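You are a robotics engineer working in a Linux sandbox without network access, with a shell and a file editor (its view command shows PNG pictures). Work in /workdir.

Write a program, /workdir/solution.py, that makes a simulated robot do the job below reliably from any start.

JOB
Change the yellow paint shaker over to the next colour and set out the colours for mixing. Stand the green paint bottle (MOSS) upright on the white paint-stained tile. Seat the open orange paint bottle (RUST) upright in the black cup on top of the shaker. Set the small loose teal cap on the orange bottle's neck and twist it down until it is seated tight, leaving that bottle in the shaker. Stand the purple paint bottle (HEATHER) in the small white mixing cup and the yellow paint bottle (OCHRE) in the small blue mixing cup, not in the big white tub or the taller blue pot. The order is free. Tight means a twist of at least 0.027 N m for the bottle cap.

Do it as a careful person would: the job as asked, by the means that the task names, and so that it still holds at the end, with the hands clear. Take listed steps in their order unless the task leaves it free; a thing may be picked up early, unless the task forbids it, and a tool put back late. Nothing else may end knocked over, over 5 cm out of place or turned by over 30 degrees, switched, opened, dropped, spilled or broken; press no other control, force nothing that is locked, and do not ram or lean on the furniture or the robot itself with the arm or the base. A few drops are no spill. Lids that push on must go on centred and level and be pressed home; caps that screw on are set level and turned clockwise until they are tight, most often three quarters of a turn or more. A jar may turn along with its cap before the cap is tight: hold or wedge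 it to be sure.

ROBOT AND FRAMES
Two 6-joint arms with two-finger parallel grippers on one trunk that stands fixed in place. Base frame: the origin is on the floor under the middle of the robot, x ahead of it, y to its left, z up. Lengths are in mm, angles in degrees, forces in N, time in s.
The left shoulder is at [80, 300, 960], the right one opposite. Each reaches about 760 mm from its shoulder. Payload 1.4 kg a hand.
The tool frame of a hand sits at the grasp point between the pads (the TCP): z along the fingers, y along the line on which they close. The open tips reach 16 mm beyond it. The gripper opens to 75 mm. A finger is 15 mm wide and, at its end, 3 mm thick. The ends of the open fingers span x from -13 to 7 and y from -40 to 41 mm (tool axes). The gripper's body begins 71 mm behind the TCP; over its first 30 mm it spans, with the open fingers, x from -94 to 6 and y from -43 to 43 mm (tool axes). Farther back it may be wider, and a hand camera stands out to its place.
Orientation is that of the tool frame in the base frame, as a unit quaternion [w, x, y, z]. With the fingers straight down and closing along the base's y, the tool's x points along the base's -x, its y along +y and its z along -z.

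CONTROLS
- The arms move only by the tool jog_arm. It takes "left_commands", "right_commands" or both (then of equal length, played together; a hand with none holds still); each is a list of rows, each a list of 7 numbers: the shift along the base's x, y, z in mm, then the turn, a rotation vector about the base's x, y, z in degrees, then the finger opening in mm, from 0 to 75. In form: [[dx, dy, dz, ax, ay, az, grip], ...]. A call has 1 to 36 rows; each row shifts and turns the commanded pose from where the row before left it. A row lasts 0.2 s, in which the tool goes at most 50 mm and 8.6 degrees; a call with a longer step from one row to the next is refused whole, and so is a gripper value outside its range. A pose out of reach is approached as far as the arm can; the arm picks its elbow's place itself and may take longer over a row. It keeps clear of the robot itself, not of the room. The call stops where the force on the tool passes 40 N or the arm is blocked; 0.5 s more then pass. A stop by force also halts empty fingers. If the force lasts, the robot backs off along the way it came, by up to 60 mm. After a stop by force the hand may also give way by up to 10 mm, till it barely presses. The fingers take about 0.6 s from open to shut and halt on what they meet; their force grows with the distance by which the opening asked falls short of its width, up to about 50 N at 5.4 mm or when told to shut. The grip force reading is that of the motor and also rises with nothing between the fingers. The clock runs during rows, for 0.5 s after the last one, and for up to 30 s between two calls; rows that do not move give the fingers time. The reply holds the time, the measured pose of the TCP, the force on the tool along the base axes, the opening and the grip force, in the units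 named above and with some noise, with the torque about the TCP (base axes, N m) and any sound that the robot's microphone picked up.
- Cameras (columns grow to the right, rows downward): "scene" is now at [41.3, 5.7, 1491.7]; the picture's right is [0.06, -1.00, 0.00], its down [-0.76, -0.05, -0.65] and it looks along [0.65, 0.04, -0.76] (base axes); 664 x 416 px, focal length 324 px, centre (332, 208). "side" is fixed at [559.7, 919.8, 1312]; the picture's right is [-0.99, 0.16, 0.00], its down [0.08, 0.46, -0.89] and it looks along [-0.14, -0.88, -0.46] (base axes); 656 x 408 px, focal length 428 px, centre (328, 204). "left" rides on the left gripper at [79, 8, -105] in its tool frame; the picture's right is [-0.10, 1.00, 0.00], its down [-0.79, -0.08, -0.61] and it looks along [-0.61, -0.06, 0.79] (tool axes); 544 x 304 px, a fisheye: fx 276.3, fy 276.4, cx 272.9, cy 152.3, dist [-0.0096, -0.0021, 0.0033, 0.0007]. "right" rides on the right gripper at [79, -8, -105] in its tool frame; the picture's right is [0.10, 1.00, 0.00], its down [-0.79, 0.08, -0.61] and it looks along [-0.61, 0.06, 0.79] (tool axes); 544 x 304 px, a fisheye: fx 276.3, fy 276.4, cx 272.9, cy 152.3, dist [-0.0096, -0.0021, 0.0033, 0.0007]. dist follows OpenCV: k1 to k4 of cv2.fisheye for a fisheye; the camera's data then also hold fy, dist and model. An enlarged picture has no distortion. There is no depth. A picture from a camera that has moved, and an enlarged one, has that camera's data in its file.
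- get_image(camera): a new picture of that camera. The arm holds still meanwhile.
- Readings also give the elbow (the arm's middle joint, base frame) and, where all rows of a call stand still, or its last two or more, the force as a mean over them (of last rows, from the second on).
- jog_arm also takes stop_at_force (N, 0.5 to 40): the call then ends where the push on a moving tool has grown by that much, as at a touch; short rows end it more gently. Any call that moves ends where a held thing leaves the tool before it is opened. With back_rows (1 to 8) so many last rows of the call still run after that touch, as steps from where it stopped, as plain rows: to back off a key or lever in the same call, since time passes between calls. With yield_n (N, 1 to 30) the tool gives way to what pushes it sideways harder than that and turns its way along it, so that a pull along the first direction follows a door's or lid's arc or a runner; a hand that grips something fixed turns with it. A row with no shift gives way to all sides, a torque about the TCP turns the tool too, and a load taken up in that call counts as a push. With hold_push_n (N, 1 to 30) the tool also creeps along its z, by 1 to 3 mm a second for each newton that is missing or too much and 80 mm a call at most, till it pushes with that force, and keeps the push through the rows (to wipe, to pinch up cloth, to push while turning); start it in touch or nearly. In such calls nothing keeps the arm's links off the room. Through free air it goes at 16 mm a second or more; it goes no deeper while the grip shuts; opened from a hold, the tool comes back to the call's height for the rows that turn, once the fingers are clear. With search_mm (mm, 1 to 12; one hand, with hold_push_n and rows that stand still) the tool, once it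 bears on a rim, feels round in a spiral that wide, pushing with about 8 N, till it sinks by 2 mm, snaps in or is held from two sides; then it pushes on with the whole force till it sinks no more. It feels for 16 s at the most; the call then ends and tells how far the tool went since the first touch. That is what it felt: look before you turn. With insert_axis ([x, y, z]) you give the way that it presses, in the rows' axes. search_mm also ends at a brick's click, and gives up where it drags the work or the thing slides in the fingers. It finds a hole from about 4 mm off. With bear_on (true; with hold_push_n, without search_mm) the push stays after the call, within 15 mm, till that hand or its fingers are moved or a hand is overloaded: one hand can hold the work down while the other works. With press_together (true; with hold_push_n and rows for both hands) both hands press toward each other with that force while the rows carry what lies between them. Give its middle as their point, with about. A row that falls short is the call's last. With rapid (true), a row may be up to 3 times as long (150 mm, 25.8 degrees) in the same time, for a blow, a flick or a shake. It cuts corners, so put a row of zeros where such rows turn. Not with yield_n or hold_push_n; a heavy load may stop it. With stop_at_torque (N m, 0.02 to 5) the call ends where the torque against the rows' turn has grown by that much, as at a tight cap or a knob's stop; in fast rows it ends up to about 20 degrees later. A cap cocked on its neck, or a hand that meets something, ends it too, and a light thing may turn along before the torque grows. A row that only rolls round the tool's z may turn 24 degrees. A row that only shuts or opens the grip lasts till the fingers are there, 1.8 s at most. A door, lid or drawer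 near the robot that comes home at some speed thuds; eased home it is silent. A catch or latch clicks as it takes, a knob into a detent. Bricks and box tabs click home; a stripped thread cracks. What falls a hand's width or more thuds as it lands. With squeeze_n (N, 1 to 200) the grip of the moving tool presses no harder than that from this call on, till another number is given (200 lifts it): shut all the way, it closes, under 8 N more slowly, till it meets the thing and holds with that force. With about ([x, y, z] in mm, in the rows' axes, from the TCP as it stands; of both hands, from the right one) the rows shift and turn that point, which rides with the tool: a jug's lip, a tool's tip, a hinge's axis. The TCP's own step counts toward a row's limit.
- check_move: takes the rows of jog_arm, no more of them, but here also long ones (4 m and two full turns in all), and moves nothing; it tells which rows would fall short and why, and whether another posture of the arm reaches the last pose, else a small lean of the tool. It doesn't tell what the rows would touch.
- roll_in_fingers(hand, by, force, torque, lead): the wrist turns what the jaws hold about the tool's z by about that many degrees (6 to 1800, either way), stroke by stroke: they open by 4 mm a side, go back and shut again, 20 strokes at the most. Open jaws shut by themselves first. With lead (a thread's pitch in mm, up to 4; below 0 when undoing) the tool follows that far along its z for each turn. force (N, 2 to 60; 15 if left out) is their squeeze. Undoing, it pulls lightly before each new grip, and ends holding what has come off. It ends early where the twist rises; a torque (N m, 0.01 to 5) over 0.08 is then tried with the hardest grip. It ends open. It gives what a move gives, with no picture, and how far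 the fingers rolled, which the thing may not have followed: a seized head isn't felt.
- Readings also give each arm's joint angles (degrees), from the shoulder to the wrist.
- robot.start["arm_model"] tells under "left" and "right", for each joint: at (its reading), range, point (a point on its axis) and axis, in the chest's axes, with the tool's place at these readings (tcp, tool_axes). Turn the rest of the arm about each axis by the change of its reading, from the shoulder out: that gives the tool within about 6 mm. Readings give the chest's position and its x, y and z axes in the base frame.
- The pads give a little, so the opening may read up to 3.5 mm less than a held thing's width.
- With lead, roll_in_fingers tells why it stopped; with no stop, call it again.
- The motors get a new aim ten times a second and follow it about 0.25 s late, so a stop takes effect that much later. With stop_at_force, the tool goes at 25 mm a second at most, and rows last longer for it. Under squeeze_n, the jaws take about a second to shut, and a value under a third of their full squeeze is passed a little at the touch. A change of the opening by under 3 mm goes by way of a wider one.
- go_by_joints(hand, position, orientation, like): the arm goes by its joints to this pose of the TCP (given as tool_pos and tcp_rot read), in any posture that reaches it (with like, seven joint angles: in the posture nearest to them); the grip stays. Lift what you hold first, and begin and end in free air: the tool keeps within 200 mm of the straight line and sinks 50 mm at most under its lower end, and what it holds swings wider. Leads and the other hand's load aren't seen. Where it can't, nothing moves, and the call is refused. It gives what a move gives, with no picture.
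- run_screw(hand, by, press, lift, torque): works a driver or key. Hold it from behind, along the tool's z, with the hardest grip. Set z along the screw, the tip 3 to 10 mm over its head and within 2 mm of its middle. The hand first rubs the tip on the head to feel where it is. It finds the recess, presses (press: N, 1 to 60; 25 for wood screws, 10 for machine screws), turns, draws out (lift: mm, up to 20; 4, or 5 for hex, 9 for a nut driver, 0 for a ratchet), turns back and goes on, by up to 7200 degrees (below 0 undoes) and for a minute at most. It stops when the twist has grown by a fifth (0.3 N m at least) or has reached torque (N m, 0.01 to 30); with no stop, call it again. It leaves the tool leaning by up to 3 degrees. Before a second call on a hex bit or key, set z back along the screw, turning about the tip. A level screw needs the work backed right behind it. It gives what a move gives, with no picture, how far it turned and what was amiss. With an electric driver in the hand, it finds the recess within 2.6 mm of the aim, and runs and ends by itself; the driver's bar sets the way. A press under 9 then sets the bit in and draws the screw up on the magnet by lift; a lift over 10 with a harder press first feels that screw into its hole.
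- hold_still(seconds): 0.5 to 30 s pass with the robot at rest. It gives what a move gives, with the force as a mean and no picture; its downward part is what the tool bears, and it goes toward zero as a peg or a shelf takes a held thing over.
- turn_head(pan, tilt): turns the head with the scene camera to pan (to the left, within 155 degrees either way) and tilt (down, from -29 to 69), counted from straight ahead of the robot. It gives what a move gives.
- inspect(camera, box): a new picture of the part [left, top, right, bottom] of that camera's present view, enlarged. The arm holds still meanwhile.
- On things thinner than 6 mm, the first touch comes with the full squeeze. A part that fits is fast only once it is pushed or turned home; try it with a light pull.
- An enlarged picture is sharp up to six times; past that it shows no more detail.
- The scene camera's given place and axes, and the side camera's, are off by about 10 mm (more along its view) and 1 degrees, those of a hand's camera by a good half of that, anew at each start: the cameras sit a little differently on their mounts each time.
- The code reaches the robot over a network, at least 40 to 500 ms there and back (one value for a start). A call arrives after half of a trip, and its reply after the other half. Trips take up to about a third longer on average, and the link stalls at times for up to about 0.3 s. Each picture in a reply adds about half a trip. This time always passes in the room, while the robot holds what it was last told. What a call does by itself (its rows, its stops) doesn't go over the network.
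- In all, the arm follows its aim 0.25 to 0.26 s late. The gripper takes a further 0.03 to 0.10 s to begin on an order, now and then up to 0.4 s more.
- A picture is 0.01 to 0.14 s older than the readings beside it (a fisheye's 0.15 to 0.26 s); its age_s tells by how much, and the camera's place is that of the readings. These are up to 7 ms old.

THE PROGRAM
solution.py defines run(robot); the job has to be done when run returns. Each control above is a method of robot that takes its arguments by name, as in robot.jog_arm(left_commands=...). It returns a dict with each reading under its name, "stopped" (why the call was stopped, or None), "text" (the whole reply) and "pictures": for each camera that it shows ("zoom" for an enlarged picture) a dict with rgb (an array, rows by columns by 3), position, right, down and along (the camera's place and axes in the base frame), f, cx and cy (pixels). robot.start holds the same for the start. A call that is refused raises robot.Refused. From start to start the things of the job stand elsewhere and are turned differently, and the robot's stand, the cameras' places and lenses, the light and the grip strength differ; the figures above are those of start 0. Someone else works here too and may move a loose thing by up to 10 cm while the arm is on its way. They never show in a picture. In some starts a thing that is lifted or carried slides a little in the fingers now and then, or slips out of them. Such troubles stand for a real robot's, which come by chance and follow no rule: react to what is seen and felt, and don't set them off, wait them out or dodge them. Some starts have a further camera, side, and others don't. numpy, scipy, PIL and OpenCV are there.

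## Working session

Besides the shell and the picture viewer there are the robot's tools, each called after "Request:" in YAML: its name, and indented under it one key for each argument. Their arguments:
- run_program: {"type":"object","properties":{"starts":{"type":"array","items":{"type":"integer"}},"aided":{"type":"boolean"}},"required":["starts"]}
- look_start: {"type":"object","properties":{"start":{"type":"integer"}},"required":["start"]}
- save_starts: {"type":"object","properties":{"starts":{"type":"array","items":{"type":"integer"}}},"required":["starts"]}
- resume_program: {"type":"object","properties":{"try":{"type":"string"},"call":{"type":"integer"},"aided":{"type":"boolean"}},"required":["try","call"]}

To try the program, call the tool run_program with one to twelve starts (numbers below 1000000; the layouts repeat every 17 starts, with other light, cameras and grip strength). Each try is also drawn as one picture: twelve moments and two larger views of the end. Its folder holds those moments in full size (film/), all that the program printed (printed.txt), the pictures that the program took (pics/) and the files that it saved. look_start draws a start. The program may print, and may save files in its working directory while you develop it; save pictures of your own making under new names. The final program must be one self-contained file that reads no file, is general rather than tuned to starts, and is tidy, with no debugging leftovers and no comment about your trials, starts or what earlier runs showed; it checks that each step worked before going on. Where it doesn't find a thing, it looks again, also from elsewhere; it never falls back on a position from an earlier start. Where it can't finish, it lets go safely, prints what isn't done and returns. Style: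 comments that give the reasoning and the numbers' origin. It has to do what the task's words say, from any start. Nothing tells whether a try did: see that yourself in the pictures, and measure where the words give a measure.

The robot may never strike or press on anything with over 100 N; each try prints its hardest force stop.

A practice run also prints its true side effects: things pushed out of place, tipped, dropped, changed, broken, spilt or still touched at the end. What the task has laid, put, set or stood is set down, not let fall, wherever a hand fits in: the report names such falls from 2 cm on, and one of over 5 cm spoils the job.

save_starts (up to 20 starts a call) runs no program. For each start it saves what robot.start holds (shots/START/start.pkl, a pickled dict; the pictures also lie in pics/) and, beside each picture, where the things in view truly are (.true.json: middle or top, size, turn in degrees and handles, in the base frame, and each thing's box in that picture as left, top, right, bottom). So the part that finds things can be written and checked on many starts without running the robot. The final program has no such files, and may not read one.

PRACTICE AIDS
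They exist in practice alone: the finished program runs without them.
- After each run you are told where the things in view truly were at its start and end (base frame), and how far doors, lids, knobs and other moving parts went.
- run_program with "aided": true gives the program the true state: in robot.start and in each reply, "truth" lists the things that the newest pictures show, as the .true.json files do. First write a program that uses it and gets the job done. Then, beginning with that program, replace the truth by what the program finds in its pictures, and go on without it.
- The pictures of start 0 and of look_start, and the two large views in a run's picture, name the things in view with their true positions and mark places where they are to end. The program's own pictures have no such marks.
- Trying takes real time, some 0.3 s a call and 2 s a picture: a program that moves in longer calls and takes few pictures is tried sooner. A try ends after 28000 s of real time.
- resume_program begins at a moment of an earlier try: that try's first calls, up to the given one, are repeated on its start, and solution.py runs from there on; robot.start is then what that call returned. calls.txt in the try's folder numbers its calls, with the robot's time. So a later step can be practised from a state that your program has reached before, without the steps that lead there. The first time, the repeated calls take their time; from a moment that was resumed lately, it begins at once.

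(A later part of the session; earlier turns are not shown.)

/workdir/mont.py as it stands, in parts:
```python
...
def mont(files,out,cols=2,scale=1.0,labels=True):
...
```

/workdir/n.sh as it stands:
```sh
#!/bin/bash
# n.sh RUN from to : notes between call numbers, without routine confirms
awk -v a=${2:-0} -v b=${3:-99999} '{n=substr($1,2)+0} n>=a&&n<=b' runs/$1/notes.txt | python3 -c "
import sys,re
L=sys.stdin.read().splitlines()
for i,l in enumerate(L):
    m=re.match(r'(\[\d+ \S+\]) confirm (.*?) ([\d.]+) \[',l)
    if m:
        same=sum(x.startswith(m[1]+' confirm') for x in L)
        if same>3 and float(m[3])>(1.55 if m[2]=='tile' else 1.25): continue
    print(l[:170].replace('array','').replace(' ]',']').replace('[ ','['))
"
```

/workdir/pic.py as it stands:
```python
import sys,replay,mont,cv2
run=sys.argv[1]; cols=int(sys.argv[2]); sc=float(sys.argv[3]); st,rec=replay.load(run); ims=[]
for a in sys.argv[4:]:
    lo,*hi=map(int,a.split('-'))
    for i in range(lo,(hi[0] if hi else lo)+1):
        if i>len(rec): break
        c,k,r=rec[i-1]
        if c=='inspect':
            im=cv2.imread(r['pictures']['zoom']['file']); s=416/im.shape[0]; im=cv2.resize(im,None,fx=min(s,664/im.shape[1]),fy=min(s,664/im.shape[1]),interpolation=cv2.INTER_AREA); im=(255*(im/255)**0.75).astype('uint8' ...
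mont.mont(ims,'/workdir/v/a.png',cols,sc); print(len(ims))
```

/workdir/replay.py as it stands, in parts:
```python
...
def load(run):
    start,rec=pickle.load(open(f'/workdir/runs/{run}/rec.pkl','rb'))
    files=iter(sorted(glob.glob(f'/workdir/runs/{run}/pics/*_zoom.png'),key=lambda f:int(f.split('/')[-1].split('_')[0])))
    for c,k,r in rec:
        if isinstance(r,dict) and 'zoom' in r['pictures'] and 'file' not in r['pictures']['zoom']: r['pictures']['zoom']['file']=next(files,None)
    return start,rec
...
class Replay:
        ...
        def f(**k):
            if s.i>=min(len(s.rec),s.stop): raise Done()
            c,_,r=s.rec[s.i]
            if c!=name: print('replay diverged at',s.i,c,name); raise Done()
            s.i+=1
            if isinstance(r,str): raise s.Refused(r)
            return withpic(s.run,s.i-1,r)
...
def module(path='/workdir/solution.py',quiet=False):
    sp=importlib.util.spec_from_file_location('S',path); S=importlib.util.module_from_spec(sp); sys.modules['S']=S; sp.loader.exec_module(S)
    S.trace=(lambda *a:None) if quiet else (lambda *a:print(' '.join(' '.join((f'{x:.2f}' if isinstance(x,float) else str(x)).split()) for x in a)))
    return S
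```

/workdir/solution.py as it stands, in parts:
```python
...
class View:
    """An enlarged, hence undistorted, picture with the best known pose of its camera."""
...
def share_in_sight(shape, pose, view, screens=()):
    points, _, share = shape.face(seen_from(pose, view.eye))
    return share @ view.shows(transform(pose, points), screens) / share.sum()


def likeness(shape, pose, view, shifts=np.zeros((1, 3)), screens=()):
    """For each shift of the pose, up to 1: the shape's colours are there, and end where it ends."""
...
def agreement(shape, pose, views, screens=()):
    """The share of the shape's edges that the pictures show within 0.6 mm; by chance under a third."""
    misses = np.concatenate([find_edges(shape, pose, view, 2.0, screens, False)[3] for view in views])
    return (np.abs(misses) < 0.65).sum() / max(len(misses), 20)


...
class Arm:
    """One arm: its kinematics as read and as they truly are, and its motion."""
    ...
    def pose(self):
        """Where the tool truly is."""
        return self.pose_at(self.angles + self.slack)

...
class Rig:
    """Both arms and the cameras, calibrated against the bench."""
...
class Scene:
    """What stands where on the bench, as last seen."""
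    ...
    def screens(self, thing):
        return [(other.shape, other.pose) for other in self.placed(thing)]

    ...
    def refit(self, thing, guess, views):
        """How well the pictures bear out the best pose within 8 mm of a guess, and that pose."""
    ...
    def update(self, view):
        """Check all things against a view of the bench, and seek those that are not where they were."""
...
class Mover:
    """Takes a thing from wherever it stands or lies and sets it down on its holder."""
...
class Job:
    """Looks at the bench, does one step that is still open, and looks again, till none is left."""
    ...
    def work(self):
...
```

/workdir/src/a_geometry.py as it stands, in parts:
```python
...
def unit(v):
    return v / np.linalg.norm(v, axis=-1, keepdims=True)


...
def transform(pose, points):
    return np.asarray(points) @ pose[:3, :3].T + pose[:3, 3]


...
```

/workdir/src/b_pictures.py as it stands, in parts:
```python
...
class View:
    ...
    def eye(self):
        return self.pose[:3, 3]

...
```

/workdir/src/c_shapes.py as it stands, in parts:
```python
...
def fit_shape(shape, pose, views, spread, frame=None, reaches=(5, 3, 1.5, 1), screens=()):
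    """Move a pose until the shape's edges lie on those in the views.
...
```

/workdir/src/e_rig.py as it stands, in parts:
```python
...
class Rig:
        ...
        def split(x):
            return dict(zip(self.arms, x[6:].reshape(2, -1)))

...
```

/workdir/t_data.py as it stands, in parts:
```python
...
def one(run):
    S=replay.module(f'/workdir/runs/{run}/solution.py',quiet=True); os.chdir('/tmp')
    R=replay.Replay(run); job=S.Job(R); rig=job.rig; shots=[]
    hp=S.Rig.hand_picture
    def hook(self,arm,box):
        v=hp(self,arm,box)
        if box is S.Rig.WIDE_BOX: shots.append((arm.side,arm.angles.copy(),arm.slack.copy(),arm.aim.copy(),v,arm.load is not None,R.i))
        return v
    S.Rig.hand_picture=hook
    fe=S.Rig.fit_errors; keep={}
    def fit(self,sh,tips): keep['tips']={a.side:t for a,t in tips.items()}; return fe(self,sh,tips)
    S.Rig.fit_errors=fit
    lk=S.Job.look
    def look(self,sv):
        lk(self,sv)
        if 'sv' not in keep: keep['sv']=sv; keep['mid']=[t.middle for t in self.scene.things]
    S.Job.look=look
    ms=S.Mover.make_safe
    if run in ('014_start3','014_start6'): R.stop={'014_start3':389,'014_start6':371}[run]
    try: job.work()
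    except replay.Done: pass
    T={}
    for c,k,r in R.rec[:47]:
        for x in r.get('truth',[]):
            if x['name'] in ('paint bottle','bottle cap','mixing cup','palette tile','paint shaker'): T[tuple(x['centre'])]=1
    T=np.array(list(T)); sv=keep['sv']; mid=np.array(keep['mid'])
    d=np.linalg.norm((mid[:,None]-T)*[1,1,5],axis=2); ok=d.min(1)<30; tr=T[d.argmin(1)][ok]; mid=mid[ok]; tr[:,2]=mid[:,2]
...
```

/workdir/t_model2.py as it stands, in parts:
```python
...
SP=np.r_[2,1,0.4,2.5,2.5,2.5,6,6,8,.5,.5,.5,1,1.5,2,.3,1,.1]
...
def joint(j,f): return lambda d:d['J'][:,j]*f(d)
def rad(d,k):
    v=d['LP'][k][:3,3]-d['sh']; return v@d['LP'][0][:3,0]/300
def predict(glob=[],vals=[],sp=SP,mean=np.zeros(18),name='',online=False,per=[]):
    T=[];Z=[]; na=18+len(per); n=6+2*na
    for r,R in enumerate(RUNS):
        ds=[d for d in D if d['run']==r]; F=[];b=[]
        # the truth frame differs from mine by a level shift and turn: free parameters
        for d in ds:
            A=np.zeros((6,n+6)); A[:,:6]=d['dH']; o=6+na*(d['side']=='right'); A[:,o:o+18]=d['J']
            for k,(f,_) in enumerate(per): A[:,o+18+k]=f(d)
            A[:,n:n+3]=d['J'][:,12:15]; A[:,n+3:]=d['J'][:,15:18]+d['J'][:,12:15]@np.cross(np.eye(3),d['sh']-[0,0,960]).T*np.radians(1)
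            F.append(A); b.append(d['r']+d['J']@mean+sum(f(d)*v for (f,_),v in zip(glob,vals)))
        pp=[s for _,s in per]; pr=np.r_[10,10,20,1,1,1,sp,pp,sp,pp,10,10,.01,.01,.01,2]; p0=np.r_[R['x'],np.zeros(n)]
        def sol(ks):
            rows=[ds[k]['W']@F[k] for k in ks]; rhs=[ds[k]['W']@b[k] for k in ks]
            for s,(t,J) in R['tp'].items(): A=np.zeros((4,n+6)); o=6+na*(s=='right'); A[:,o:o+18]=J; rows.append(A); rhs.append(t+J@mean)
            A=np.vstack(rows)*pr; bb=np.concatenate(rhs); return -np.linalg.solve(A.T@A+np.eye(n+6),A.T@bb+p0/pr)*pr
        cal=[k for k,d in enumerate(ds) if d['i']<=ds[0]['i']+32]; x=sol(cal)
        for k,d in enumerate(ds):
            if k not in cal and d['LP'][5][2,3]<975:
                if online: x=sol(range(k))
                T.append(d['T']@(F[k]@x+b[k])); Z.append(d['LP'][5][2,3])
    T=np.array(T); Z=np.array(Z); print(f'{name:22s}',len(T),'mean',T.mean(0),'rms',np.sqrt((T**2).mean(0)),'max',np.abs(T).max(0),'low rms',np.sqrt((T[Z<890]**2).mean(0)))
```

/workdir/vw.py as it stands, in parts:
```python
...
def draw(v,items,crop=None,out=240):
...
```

```bash
cd /workdir && cat > t_dump.py <<'E'
# dump each confirm / check_load of a run (views and state) for offline perception tests
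import replay,sys,os,numpy as np,pickle
def one(run):
    S=replay.module(f'/workdir/runs/{run}/solution.py',quiet=True); os.chdir('/tmp')
    R=replay.Replay(run); job=S.Job(R); rig=job.rig; out=[]; V={}
    def keep(v):
        if id(v) not in V:
            solids=[S.Arm.FINGERS[1],S.Arm.FINGERS[-1],*S.Arm.HAND,S.Arm.WRIST,S.Arm.FOREARM]
            V[id(v)]=(v,{**{k:x for k,x in vars(v).items() if k not in('tones','colours')},'screens':[(solids.index(s),p) for s,p in v.screens]})
        return V[id(v)][1]
    def state(): return {t.name:None if t.pose is None else t.pose.copy() for t in job.scene.things}
    def truth(): return next((r['truth'] for c,k,r in R.rec[:R.i][::-1] if isinstance(r,dict) and 'truth' in r),None)
    cf=S.Scene.confirm
    def confirm(self,thing,views,*a,**k):
        out.append(dict(kind='confirm',i=R.i,name=thing.name,state=state(),views=[keep(v) for v in views],truth=truth())); return cf(self,thing,views,*a,**k)
    S.Scene.confirm=confirm
    hc=S.Rig.hand_close_up
    def close(self,arm,*a):
        v=hc(self,arm,*a); out.append(dict(kind='close',i=R.i,name=arm.load and arm.load.name,state=state(),views=[keep(v)],hand=arm.pose,grasp=arm.grasp,truth=truth())); return v
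    S.Rig.hand_close_up=close
    if run in ('014_start3','014_start6'): R.stop={'014_start3':457,'014_start6':389}[run]
    if run.startswith('013'): R.stop=284
    if run=='014_start6': S.Mover.free_spots=(lambda f:lambda s,t:f(s,t) if R.i<389 else [])(S.Mover.free_spots)
    try: job.work()
    except replay.Done: pass
    pickle.dump(out,open(f'/workdir/runs/{run}/dump.pkl','wb')); print(run,len(out))
for r in sys.argv[1:]: one(r)
E
cat >> vw.py <<'E'
def dump(run):
    out=pickle.load(open(f'/workdir/runs/{run}/dump.pkl','rb')); V={}
    solids=[S.Arm.FINGERS[1],S.Arm.FINGERS[-1],*S.Arm.HAND,S.Arm.WRIST,S.Arm.FOREARM]
    for e in out:
        for k,d in enumerate(e['views']):
            if id(d) not in V:
                v=S.View.__new__(S.View); vars(v).update(d); v.screens=[(solids[s],p) for s,p in d['screens']]; V[id(d)]=(d,v)
            e['views'][k]=V[id(d)][1]
    return out
_SC=[]
def scene_of(e):
    if not _SC: _SC.append(S.Scene(None))
    sc=_SC[0]
    for t in sc.things: t.pose=e['state'][t.name]
    return sc,next((t for t in sc.things if t.name==e['name']),None)
E
export OMP_NUM_THREADS=1 OPENBLAS_NUM_THREADS=1
(python3 t_dump.py 013_start0 013_start9 014_start1 014_start2 > /tmp/a.log 2>&1 &  python3 t_dump.py 014_start3 014_start4 014_start5 014_start6 > /tmp/b.log 2>&1; wait); grep -v "Setback\|cap turned" /tmp/a.log /tmp/b.log -h
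cat > /tmp/q.py <<'E'
import sys; sys.path.insert(0,'/workdir')
from vw import *
ims=[]
for run,calls in (('014_start1',(62,127)),('014_start3',(405,)),('014_start4',(254,)),('013_start9',(59,))):
    for e in dump(run):
        if e['name']=='tile' and e['i'] in calls:
            sc,t=scene_of(e); ev,P=sc.refit(t,t.pose,e['views'])
            for v in e['views']:
                ims.append(draw(v,[(t.shape,P)],1.15,380)); print(run,e['i'],v.camera,S.likeness(t.shape,P,v,screens=sc.screens(t)),S.agreement(t.shape,P,[v],sc.screens(t)),S.share_in_sight(t.shape,P,v,sc.screens(t)))
mont.mont(ims,'/workdir/v/a.png',4,1)
E
python3 /tmp/q.py
```

```text
014_start3 111
014_start4 131
014_start5 102
014_start6 94Traceback (most recent call last):
  File "/tmp/q.py", line 5, in <module>
    for e in dump(run):
             ~~~~^^^^^
  File "/workdir/vw.py", line 23, in dump
    out=pickle.load(open(f'/workdir/runs/{run}/dump.pkl','rb')); V={}
                    ~~~~^^^^^^^^^^^^^^^^^^^^^^^^^^^^^^^^^^^^^^
FileNotFoundError: [Errno 2] No such file or directory: '/workdir/runs/014_start1/dump.pkl'
```

View /workdir/v/a.png

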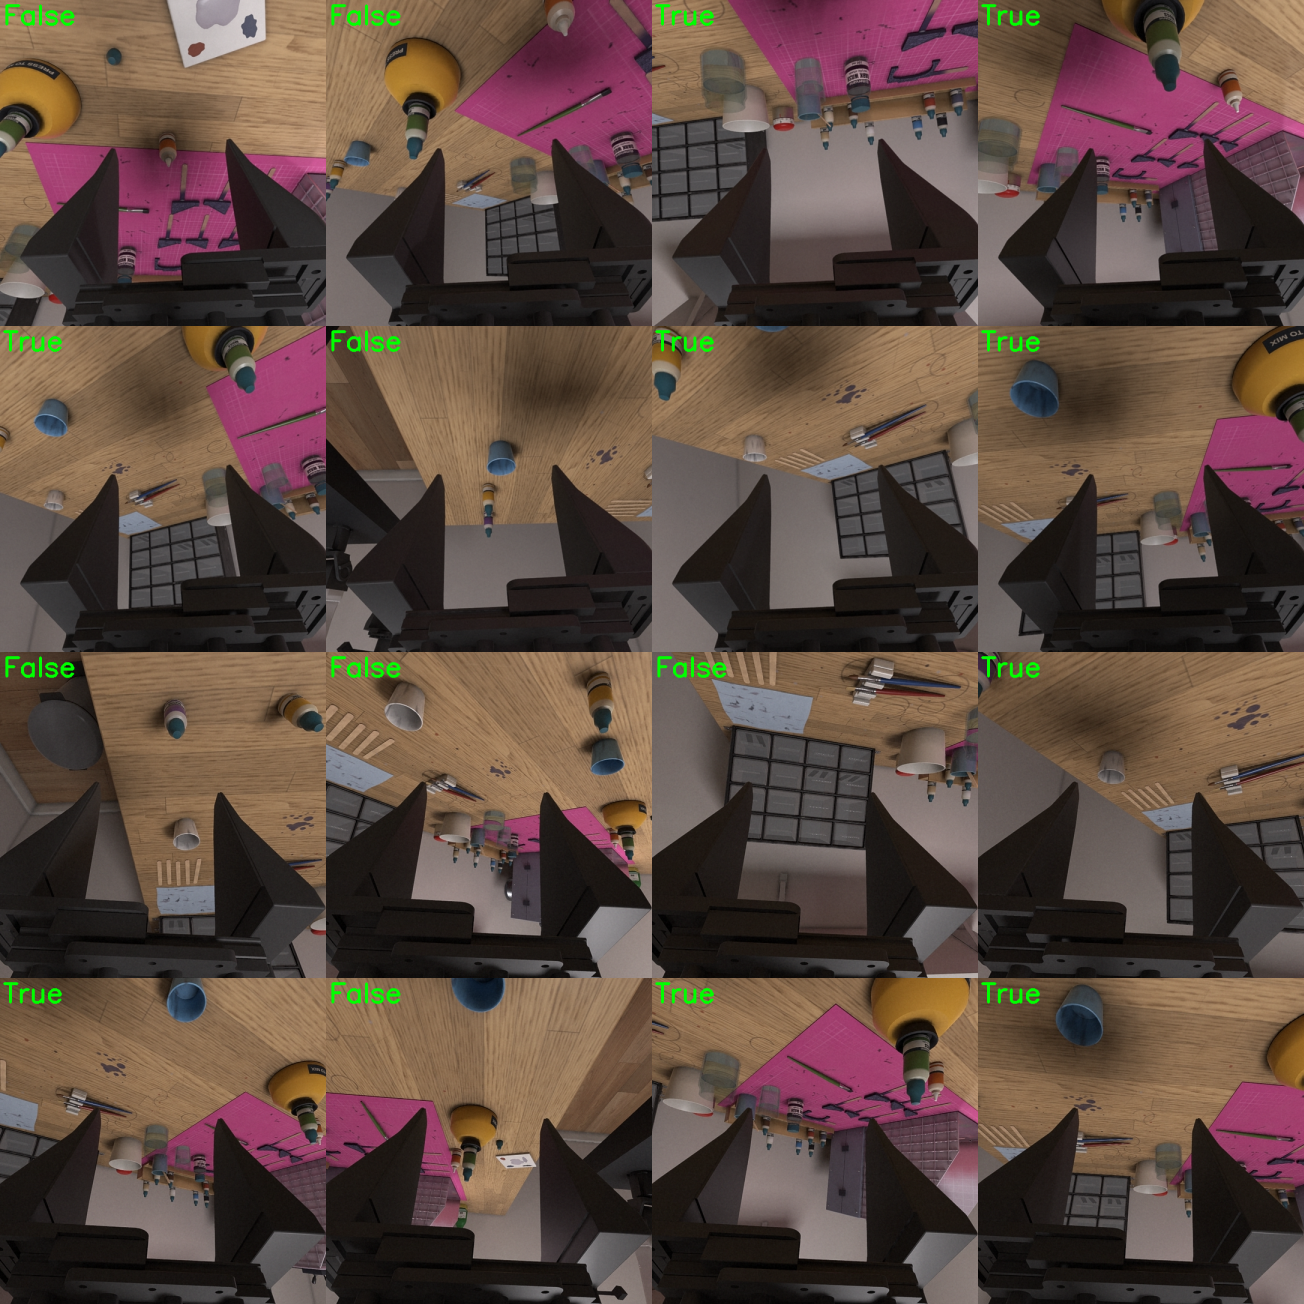

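```bash
cd /workdir && free -g | head -2; cat /tmp/a.log | tail -3; export OMP_NUM_THREADS=1 OPENBLAS_NUM_THREADS=1; for r in 013_start0 013_start9 014_start1 014_start2; do python3 t_dump.py $r | tail -1; done; ls -la runs/01[34]*/dump.pkl; python3 /tmp/q.py
```

```text
               total        used        free      shared  buff/cache   available
Mem:               3           0           3           0           0           3
013_start0 61
013_start9 52
014_start1 141
014_start2 91
-rw-r--r-- 1 agent agent  50492281 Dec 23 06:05 runs/013_start0/dump.pkl
-rw-r--r-- 1 agent agent  38468656 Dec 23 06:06 runs/013_start9/dump.pkl
-rw-r--r-- 1 agent agent 117030775 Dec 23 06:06 runs/014_start1/dump.pkl
-rw-r--r-- 1 agent agent  73995010 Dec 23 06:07 runs/014_start2/dump.pkl
-rw-r--r-- 1 agent agent 102396236 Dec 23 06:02 runs/014_start3/dump.pkl
-rw-r--r-- 1 agent agent  96454967 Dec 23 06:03 runs/014_start4/dump.pkl
-rw-r--r-- 1 agent agent  71724516 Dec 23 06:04 runs/014_start5/dump.pkl
-rw-r--r-- 1 agent agent  67839413 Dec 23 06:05 runs/014_start6/dump.pkl
014_start1 62 left [0.88] 0.4461538461538462 0.9305555555555556
014_start1 62 scene [0.94] 0.3508771929824561 0.8194444444444444
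014_start1 127 left [0.96] 0.5394736842105263 1.0
014_start1 127 scene [1.] 0.09090909090909091 0.6111111111111112
014_start3 405 scene [1.] 0.2876712328767123 0.9305555555555556
014_start4 254 scene [1.] 0.352112676056338 0.9305555555555556
013_start9 59 left [0.85] 0.3050847457627119 0.8333333333333334
013_start9 59 scene [0.97] 0.5862068965517241 0.7777777777777778
```

View /workdir/v/a.png

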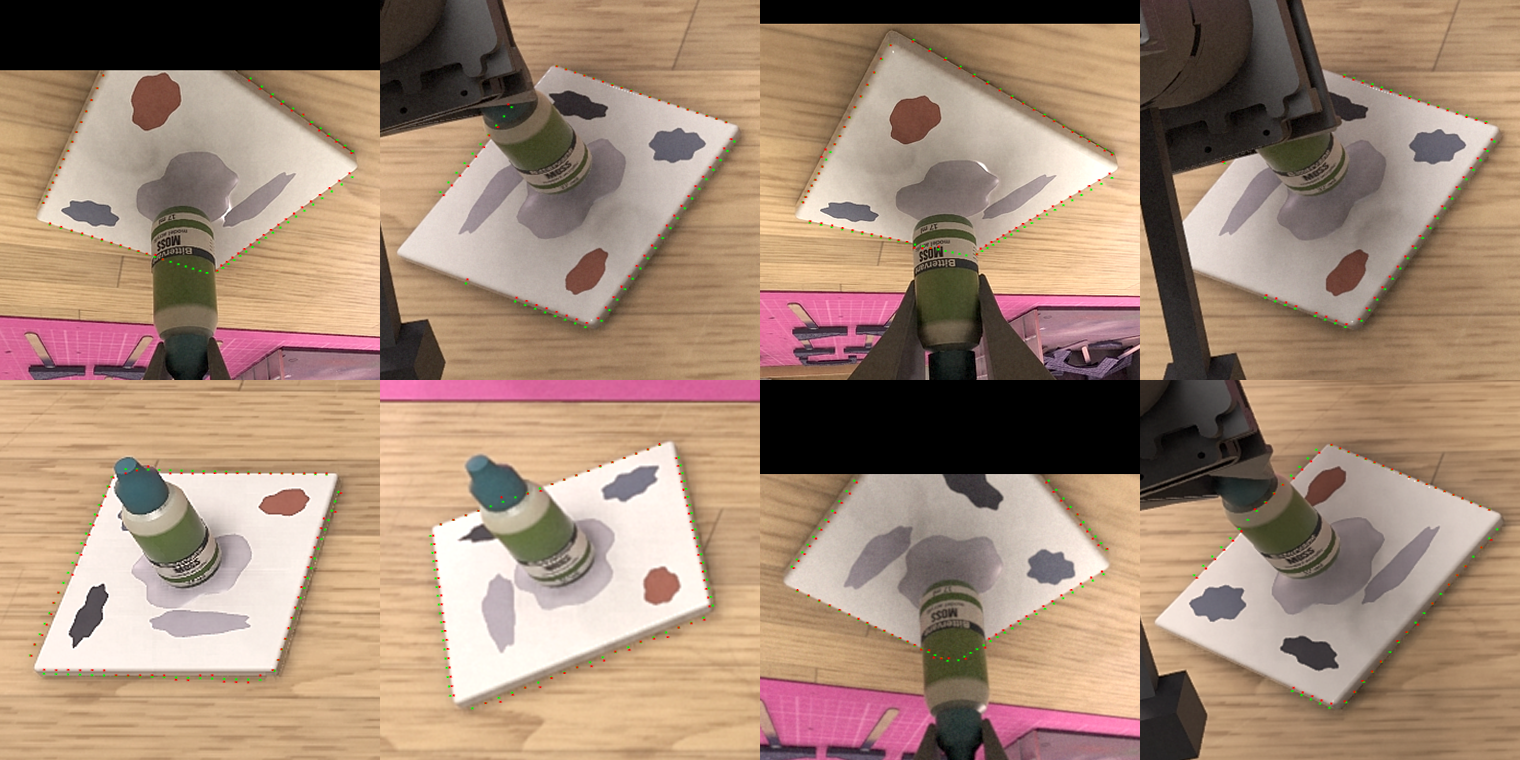

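```bash
cd /workdir && cat > /tmp/q.py <<'E'
import sys; sys.path.insert(0,'/workdir')
from vw import *
ims=[]
for run,calls in (('014_start4',(122,190,100,101,102,103,104)),('014_start1',(95,)),('013_start0',(88,104))):
    for e in dump(run):
        if e['name']=='shaker' and e['i'] in calls:
            sc,t=scene_of(e); ev,P=sc.refit(t,t.pose,e['views'])
            for v in e['views']:
                ims.append(draw(v,[(t.shape,P)],1.1,380)); print(run,e['i'],v.camera,P[:3,3],S.likeness(t.shape,P,v,screens=sc.screens(t)),S.agreement(t.shape,P,[v],sc.screens(t)))
mont.mont(ims,'/workdir/v/a.png',4,1)
E
python3 /tmp/q.py; ./n.sh 014_start4 85 165 | grep -v "travel\|confirm cap" | cut -c1-120
```

```text
014_start4 122 scene [507.32 204.51 800.  ] [0.76] 0.3860294117647059
014_start4 190 scene [511.25 206.19 800.  ] [0.69] 0.44366197183098594
014_start1 95 scene [518.86 160.84 800.  ] [0.76] 0.38571428571428573
013_start0 88 scene [513.4  156.97 800.  ] [0.85] 0.5528169014084507
013_start0 104 left [512.74 156.68 800.  ] [0.91] 0.7867647058823529
013_start0 104 scene [512.74 156.68 800.  ] [0.82] 0.5528169014084507
[87 138s] reg left [0.44 0.66 1.58] [0.88 -0.31 1.33]
[87 138s] confirm orange bottle 1.29 [-0.08 -0.27 0.] 0.00
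[89 141s] reg failed left
[89 141s] confirm orange bottle 1.24 [3.98 -1.07 0.] 0.00
[92 147s] gripped orange bottle [-0.27 0.11 0.47] 24.00
[94 148s] TRUTH bottle[549,291,849]t1y167
[94 148s] in hand orange bottle [0.71 0.48 0.93 0.93 0.49 0.94] [-6.98 1.38 0.11] 1.69 24.00
[97 154s] TRUTH bottle[519,200,928]t1y168
[97 154s] reg left [-0.34 -0.45 -0.78] [0.64 -0.28 0.55]
[98 154s] confirm shaker 1.61 [-0.46 -0.29 0.] 0.00
[99 154s] in hand orange bottle [1.06] [-0.08 -0.02 0.17] 0.48 24.00
[102 158s] come to 30 [-1.07 0.39 28.36]
[103 160s] come to 11 [-1.23 0.43 8.05]
[104 160s] TRUTH bottle[520,200,909]t0y168
[104 160s] reg left [0.13 0.14 0.17] [0.74 -0.29 0.72]
[105 160s] in hand orange bottle [1.1] [-0.1 0.12 -0.04] 0.24 24.00
[112 168s] come to 4 [-0.54 0.01 2.76]
[113 169s] come to 1 [-0.68 0.05 1.18]
[117 177s] TRUTH bottle[520,200,900]t0y168
[122 177s] confirm shaker 1.14 [2.61 1.03 0.] 0.00
[122 177s] STEP set the cap on the orange bottle
[122 177s] plan cap 2.65 ('left', (11.7, 6.5, 17.3), 38, 0)
[126 185s] reg left [0.54 0.41 0.37] [1.29 -0.02 1.09]
[128 189s] reg left [-0.58 -0.41 -0.35] [0.71 -0.04 0.74]
[134 197s] gripped cap [-0.03 -0.66 0.15] 17.30
[136 199s] TRUTH cap[459,300,830]t0y-90
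[136 199s] in hand cap [1.39] [-1.77 -0.03 -0.66] 0.33 17.30
[139 204s] TRUTH cap[521,199,964]t1y-100
[139 204s] reg left [-0.5 -0.69 0.01] [0.21 -0.73 0.74]
[140 204s] confirm orange bottle 1.53 [-0.15 -0.06 0.] 0.00
[141 204s] in hand cap [1.42] [-0.91 0.28 0.31] 0.31 17.30
[142 207s] come to 35 [-1.06 -0.18 33.85]
[143 208s] come to 11 [0.39 0.51 10.47]
[144 208s] TRUTH cap[523,201,941]t1y-100
[144 208s] reg left [0.46 0.66 -0.1] [0.53 -0.77 0.64]
[145 208s] in hand cap [1.42] [-0.28 0.04 0.07] 0.20 17.30
[147 212s] come to 4 [0.16 -0.57 3.11]
[151 216s] come to 1 [0.81 -0. 2.09]
[155 224s] TRUTH bottle[521,200,900]t0y168
[160 224s] confirm shaker 1.15 [0.91 0.24 0.] 0.00
[160 224s] STEP twist the cap tight
[160 224s] twist plan (np.float64(1.5878633479171225), 100, -35, -85)
[164 238s] TRUTH cap[523,199,933]t0y-100
[164 238s] confirm orange bottle 1.56 [-0.07 -0.03 0.] 0.00
[165 238s] close in right 0.95 [2.21 -0.6 1.72] [0. 0. 0.]
```

View /workdir/v/a.png

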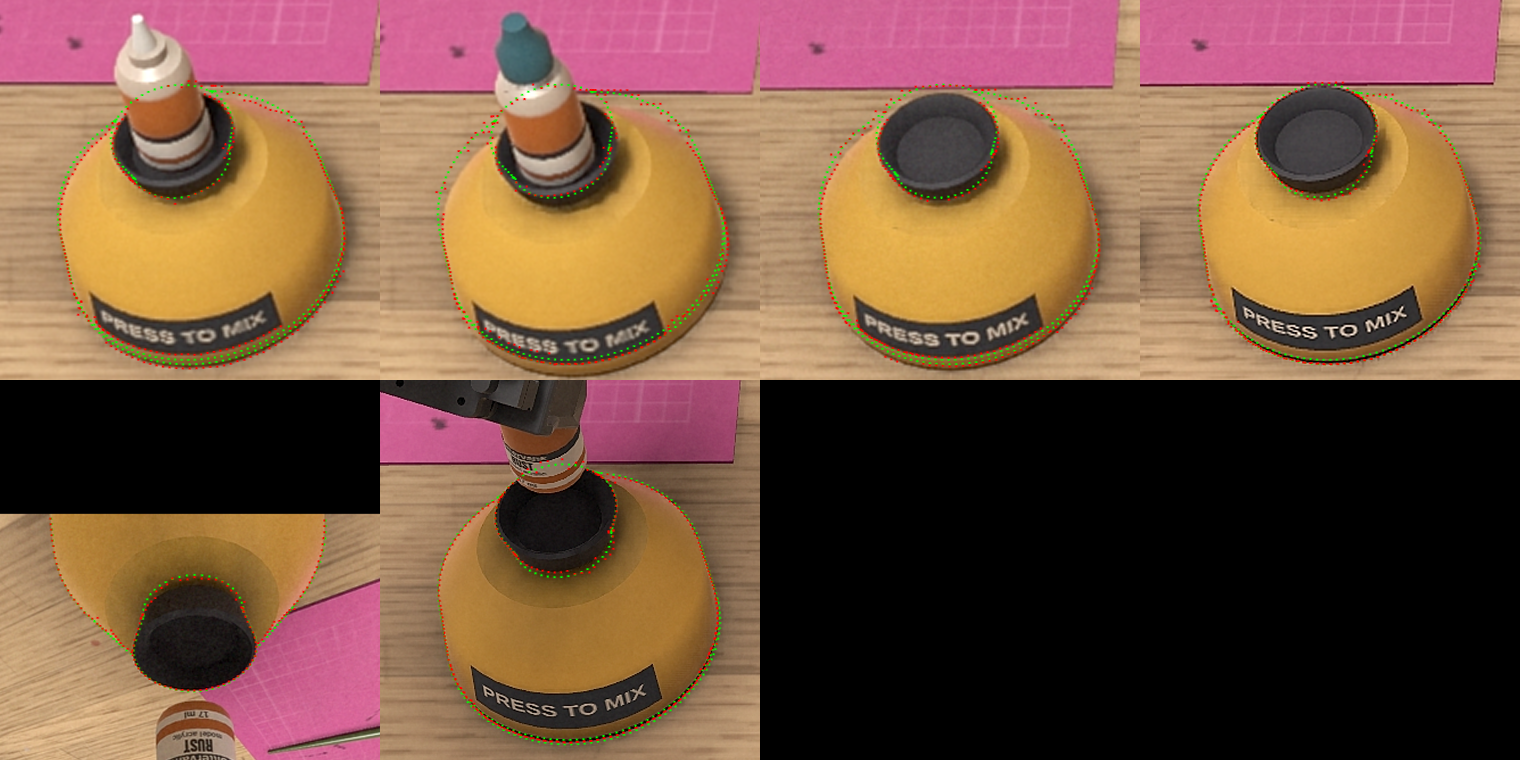

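```bash
cd /workdir && python3 - <<'E'
s=open('t_model2.py').read()
s=s.replace("online=False,per=[]):","online=False,per=[],kal=None):")
s=s.replace("bb=np.concatenate(rhs); return","bb=np.concatenate(rhs); sol.N=(A.T@A+np.eye(n+6))/np.outer(pr,pr); return")
s=s.replace("x=sol(cal)\n","""x=sol(cal); C=np.linalg.inv(sol.N[:n,:n]); P={s:C[6+na*i:6+na*i+18,6+na*i:6+na*i+18]*(kal[0] if kal else 1) for i,s in enumerate(('left','right'))}
""")
s=s.replace("Z.append(d['LP'][5][2,3])\n","""Z.append(d['LP'][5][2,3])
                new=np.abs(d['q']-ds[k-1]['q']).max()>12
                if kal:
                    H=d['T']@d['J']; p=P[d['side']]; p[12:15,12:15]+=np.eye(3)*kal[1]**2; K=p@H.T@np.linalg.inv(H@p@H.T+np.eye(3)*kal[2]**2); o=6+na*(d['side']=='right'); x[o:o+18]-=K@T[-1]; p-=K@H@p
                if not new: T.pop(); Z.pop()
""")
open('t_model2.py','w').write(s)
E
cat > /tmp/q.py <<'E'
import sys; sys.path.insert(0,'/workdir')
from t_model2 import *
M=np.zeros(18); M[16]=-0.9
S1=SP.copy(); S1[16]=0.3; S1[12:15]=[5,3,2]
G=[(joint(1,lambda d:rad(d,1)),3),(joint(1,lambda d:rad(d,2)-rad(d,1)),3),(joint(2,lambda d:rad(d,2)-rad(d,1)),3),(joint(2,lambda d:rad(d,5)-rad(d,2)),3),(joint(1,lambda d:rad(d,5)-rad(d,2)),3)]
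for nm,kw in (('now',{}),('mean',dict(sp=S1,mean=M)),('sag',dict(glob=G,vals=[.35,.2,.2,.1,0],sp=S1,mean=M)),('sag1',dict(glob=G,vals=[.35,0,0,0,0],sp=S1,mean=M)),('sag2',dict(glob=G,vals=[.35,.35,0,0,0],sp=S1,mean=M))):
    predict(name=nm,**kw)
    for kal in ((0,5,.1),(1,.3,.3),(1,.1,.3),(4,.2,.3)): predict(name=nm+str(kal),kal=kal,**kw)
    predict(name=nm+' online',online=True,**kw)
E
python3 /tmp/q.py | cut -c1-130
cat > /tmp/q2.py <<'E'
import sys; sys.path.insert(0,'/workdir')
from vw import *
for run in '013_start0 013_start9 014_start1 014_start2 014_start3 014_start4 014_start5 014_start6'.split():
    last=None; o=''
    for e in dump(run):
        if e['kind']=='close' and e['name']:
            sc,t=scene_of(e); v=e['views'][0]
            if e['name']!=last or e['i']-li>25: g=e['grasp']; o+=' | '+e['name'][:3]
            last=e['name']; li=e['i']; was=e['hand']@g; P=S.fit_shape(t.shape,e['hand']@e['grasp'],[v],[3,.5,3,1,4,1],e['hand'],(1.5,1,1))
            a,b=S.transform(was,t.shape.middle),S.transform(P,t.shape.middle); s=S.unit(a-v.eye); o+=f' {(b-a)@s:.1f}'
    print(o)
E
python3 /tmp/q2.py
```

```text
now                    94 mean [-0.17 -0.   -0.26] rms [0.96 0.44 0.69] max [3.16 1.31 1.58] low rms [1.16 0.44 0.73]
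now(0, 5, 0.1)         94 mean [-0.02  0.04 -0.01] rms [0.61 0.52 0.8 ] max [2.58 1.76 2.95] low rms [0.52 0.49 0.52]
now(1, 0.3, 0.3)       94 mean [-0.03  0.04 -0.04] rms [0.49 0.45 0.58] max [2.58 1.58 1.91] low rms [0.44 0.44 0.47]
now(1, 0.1, 0.3)       94 mean [-0.05  0.02 -0.03] rms [0.46 0.44 0.51] max [2.58 1.58 1.5 ] low rms [0.43 0.45 0.46]
now(4, 0.2, 0.3)       94 mean [-0.04  0.04 -0.01] rms [0.47 0.46 0.54] max [2.58 1.57 1.52] low rms [0.43 0.44 0.48]
now online             94 mean [-0.12 -0.02 -0.07] rms [0.45 0.34 0.51] max [3.06 1.12 1.89] low rms [0.4  0.29 0.45]
mean                   94 mean [-0.14 -0.   -0.21] rms [0.95 0.44 0.63] max [3.2  1.29 1.48] low rms [1.15 0.44 0.67]
mean(0, 5, 0.1)        94 mean [-0.02  0.04 -0.01] rms [0.6  0.52 0.78] max [2.64 1.78 2.87] low rms [0.51 0.49 0.51]
mean(1, 0.3, 0.3)      94 mean [-0.04  0.05 -0.03] rms [0.49 0.46 0.57] max [2.64 1.59 1.88] low rms [0.43 0.45 0.47]
mean(1, 0.1, 0.3)      94 mean [-0.06  0.03 -0.01] rms [0.47 0.45 0.5 ] max [2.64 1.59 1.51] low rms [0.42 0.45 0.46]
mean(4, 0.2, 0.3)      94 mean [-0.03  0.06 -0.  ] rms [0.51 0.48 0.53] max [2.64 1.58 1.52] low rms [0.43 0.45 0.48]
mean online            94 mean [-0.12 -0.02 -0.06] rms [0.45 0.34 0.5 ] max [3.1  1.08 1.92] low rms [0.39 0.29 0.44]
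sag                    94 mean [-0.34  0.01  0.14] rms [1.01 0.45 0.57] max [3.42 1.35 2.08] low rms [1.18 0.46 0.73]
sag(0, 5, 0.1)         94 mean [-0.02  0.04 -0.04] rms [0.62 0.53 0.66] max [2.92 1.9  2.34] low rms [0.53 0.5  0.59]
sag(1, 0.3, 0.3)       94 mean [-0.02  0.02  0.01] rms [0.51 0.47 0.53] max [2.92 1.6  1.55] low rms [0.46 0.44 0.54]
sag(1, 0.1, 0.3)       94 mean [-0.03 -0.01  0.06] rms [0.49 0.46 0.47] max [2.92 1.6  1.57] low rms [0.45 0.44 0.54]
sag(4, 0.2, 0.3)       94 mean [-0.01  0.01  0.03] rms [0.53 0.49 0.51] max [2.92 1.59 1.77] low rms [0.48 0.43 0.55]
sag online             94 mean [-0.08 -0.01  0.06] rms [0.5  0.35 0.41] max [3.53 1.21 1.48] low rms [0.41 0.31 0.48]
sag1                   94 mean [-0.15 -0.    0.2 ] rms [0.95 0.44 0.6 ] max [3.19 1.29 2.21] low rms [1.15 0.46 0.74]
sag1(0, 5, 0.1)        94 mean [-0.02  0.04 -0.01] rms [0.61 0.52 0.66] max [2.66 1.82 2.65] low rms [0.52 0.49 0.63]
sag1(1, 0.3, 0.3)      94 mean [-0.02  0.02  0.02] rms [0.49 0.47 0.54] max [2.66 1.62 1.53] low rms [0.44 0.44 0.56]
sag1(1, 0.1, 0.3)      94 mean [-0.04 -0.01  0.06] rms [0.47 0.46 0.48] max [2.66 1.62 1.55] low rms [0.43 0.44 0.53]
sag1(4, 0.2, 0.3)      94 mean [-0.01  0.    0.03] rms [0.5  0.48 0.51] max [2.66 1.61 1.64] low rms [0.45 0.43 0.55]
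sag1 online            94 mean [-0.09 -0.01  0.05] rms [0.46 0.34 0.41] max [3.29 1.15 1.44] low rms [0.39 0.3  0.48]
sag2                   94 mean [-0.11 -0.    0.38] rms [0.95 0.44 0.7 ] max [3.13 1.29 2.41] low rms [1.16 0.45 0.89]
sag2(0, 5, 0.1)        94 mean [-0.02  0.04 -0.03] rms [0.61 0.52 0.69] max [2.65 1.8  2.53] low rms [0.53 0.49 0.62]
sag2(1, 0.3, 0.3)      94 mean [-0.02  0.01  0.04] rms [0.49 0.47 0.57] max [2.65 1.6  1.71] low rms [0.46 0.44 0.57]
sag2(1, 0.1, 0.3)      94 mean [-0.03 -0.02  0.1 ] rms [0.47 0.46 0.5 ] max [2.65 1.6  1.74] low rms [0.46 0.44 0.56]
sag2(4, 0.2, 0.3)      94 mean [-0.    0.    0.06] rms [0.51 0.49 0.53] max [2.65 1.6  1.84] low rms [0.48 0.43 0.56]
sag2 online            94 mean [-0.07 -0.02  0.12] rms [0.47 0.35 0.42] max [3.36 1.15 1.64] low rms [0.4  0.31 0.5 ]
 | gre -1.1 -1.7 -1.6 | ora -2.0 -2.3 -2.2 | cap -1.1 -1.9 -1.6
 | gre -2.1 -2.0 -1.8 | ora -1.2 -0.7 -3.1 0.1 | cap -0.8 -0.9 -0.8
 | gre -1.8 | gre -2.3 -2.2 -2.1 | ora -2.0 -3.3 -3.1 | cap -3.5 -7.2 -7.0 | ora -3.0 -1.3 -1.2 | pur -2.1 -2.0 -2.1 | yel -2.2 -3.1 -3.4
 | gre -1.9 -2.2 -1.9 | ora -1.4 -2.0 -1.9 | cap -1.3 -1.9 -1.6 | pur -2.1 -1.9 -1.7 | yel -1.5 -2.1 -1.9
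 | gre -2.9 -2.4 -2.6 | ora -3.5 -3.0 -3.2 | cap -3.2 -2.4 -2.3 | pur -0.9 -1.0 0.0 | yel -1.7 -1.7 -1.8 | gre -2.9 -2.4 -2.4
 | gre -1.1 -1.0 -0.9 | ora -4.6 -6.4 -6.2 | cap -2.4 -2.9 -2.9 | ora 3.1 -2.0 -3.1 | pur -2.6 -1.9 -0.5 | yel -1.7 -1.4 -2.0 | ora 2.3 -0.7 -2.3
 | gre -0.8 -0.9 -1.2 | ora -0.7 -0.7 -0.9 | cap -1.8 -2.1 -2.5 | pur -0.6 -0.7 0.6 | yel -1.4 -1.4 -1.7
 | gre -3.4 -3.3 -3.2 | ora -1.5 -1.8 -2.4 | cap -3.0 -2.4 -2.5 | pur -3.1 | yel -2.7 -2.3 -2.4
```

```bash
cd /workdir && ./n.sh 014_start1 224 266 | grep -v "travel" | cut -c1-120; ./n.sh 014_start1 388 403 | grep -v travel| cut -c1-120;  python3 pic.py 014_start1 4 0.8 228-245
```

```text
[224 287s] confirm shaker 1.15 [5.51 1.52 0.] 0.00
[224 287s] STEP seat the orange bottle in the shaker
[224 287s] plan orange bottle 1.94 ('left', (34, 6.5, 25), 38, -20)
[227 296s] TRUTH cap[520,151,931]t0y-83
[228 296s] reg left [0.92 -0.05 2.56] [0.67 -0.36 1.62]
[228 296s] confirm orange bottle 1.41 [-0.03 0.01 0.] 0.00
[230 299s] reg left [-0.25 -0.23 -0.4] [0.5 -0.32 1.22]
[230 299s] confirm orange bottle 1.45 [0.21 -0.06 0.] 0.00
[234 306s] gripped orange bottle [0.05 -0.33 -1.07] 24.10
[236 308s] TRUTH bottle[517,151,924]t1y-55 cap[517,151,954]t1y-83
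[236 308s] in hand orange bottle [0.62 0.52 0.95 0.82 0.94 0.94] [-2.19 0.92 -1.17] 2.20 24.10
[238 310s] TRUTH bottle[526,151,925]t1y-64 cap[526,151,956]t1y-92
[238 310s] reg left [-0.26 0.11 -0.54] [0.23 -0.23 0.68]
[239 310s] TRUTH bottle[527,151,926]t1y-64
[239 310s] confirm shaker 1.60 [-6.85 -1.96 0.] 0.00
[240 310s] in hand orange bottle [1.09] [-0.07 0.18 0.15] 0.53 24.10
[242 314s] come to 30 [-0.64 -1.8 27.95]
[243 316s] come to 11 [-0.67 0.17 8.82]
[244 316s] TRUTH bottle[521,150,909]t1y-64 cap[521,151,940]t1y-92
[244 316s] reg left [0.12 -0.05 0.22] [0.36 -0.28 0.9]
[245 316s] TRUTH cap[521,151,939]t1y-92
[245 316s] in hand orange bottle [1.07] [-0.13 0.05 0.04] 0.24 24.10
[250 322s] come to 4 [-0.24 -0.29 2.78]
[251 323s] come to 1 [-0.2 -0.2 0.59]
[255 332s] TRUTH bottle[522,149,900]t0y-64
[262 332s] seek cap [1.28 1.25 1.68] (([516.35, 158.5 , 919.]), 0)
[262 332s] STEP twist the cap tight
[262 332s] twist plan (np.float64(1.58782413111243), 100, -35, -85)
[266 345s] TRUTH cap[522,149,931]t0y-92
[266 345s] confirm orange bottle 1.64 [-0.13 -0.07 0.] 0.00
[390 586s] TRUTH bottle[521,152,900]t0y-66 cap[521,151,929]t0y-94
[390 586s] cap gap [-0.07 0.07 0.01] 0.72 0.81 1.34
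8
```

View /workdir/v/a.png

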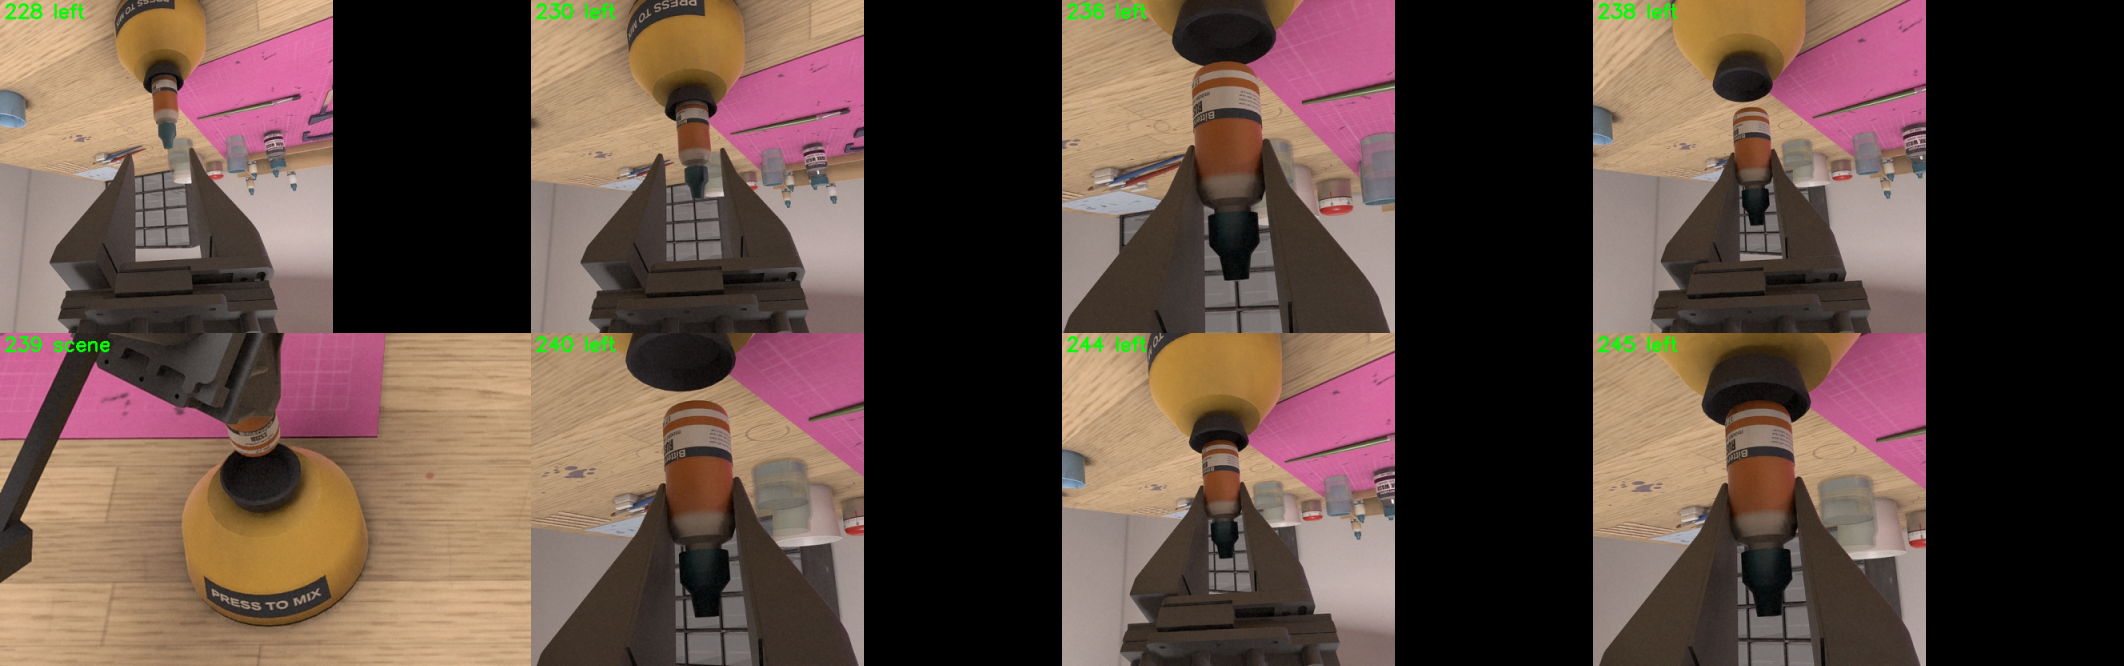

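```bash
cd /workdir && ./n.sh 014_start1 189 216 | grep -v "travel" | cut -c1-120; cat > /tmp/q.py <<'E'
import sys; sys.path.insert(0,'/workdir')
from vw import *
ims=[]
for e in dump('014_start1'):
    if e['name']=='cap' and e['kind']=='close':
        sc,t=scene_of(e); ims.append(draw(e['views'][0],[(t.shape,e['hand']@e['grasp'])],1.5,380))
mont.mont(ims,'/workdir/v/a.png',3,1)
E
python3 /tmp/q.py
```

```text
[192 251s] reg left [0.84 -0.05 1.14] [1.4 -0.07 2.01]
[192 251s] confirm cap 1.68 [0.01 0.06 0.] 0.00
[194 254s] reg left [-0.27 -0.27 -0.69] [1.16 -0.05 1.32]
[194 254s] confirm cap 1.54 [-0.09 0.1 0.] 0.00
[197 260s] gripped cap [0.49 -0.01 0.14] 15.60
[199 261s] TRUTH cap[453,249,829]t1y-74
[199 261s] in hand cap [0.56 1.23 1.24 1.25 1.24 1.24] [-4.92 0.65 1.] 15.21 15.60
[202 267s] TRUTH cap[520,149,963]t16y-85
[202 267s] reg left [-1.33 -0.21 -1.44] [-0.16 -0.26 -0.12]
[203 267s] confirm orange bottle 1.57 [-0.08 -0.05 0.] 0.00
[204 267s] in hand cap [1.38] [-0.4 0.15 -0.02] 1.18 15.60
[205 270s] come to 35 [-1.64 -0.72 32.95]
[206 272s] come to 11 [-0.58 0.31 8.54]
[207 272s] TRUTH cap[523,149,938]t15y-85
[207 272s] reg left [-0.04 0.13 -0.82] [-0.23 -0.23 -0.94]
[208 272s] in hand cap [1.31] [-0.41 0.15 0.02] 1.05 15.60
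[212 277s] come to 4 [-0.19 -0.29 2.59]
[213 278s] come to 1 [0.69 -0.5 1.68]
```

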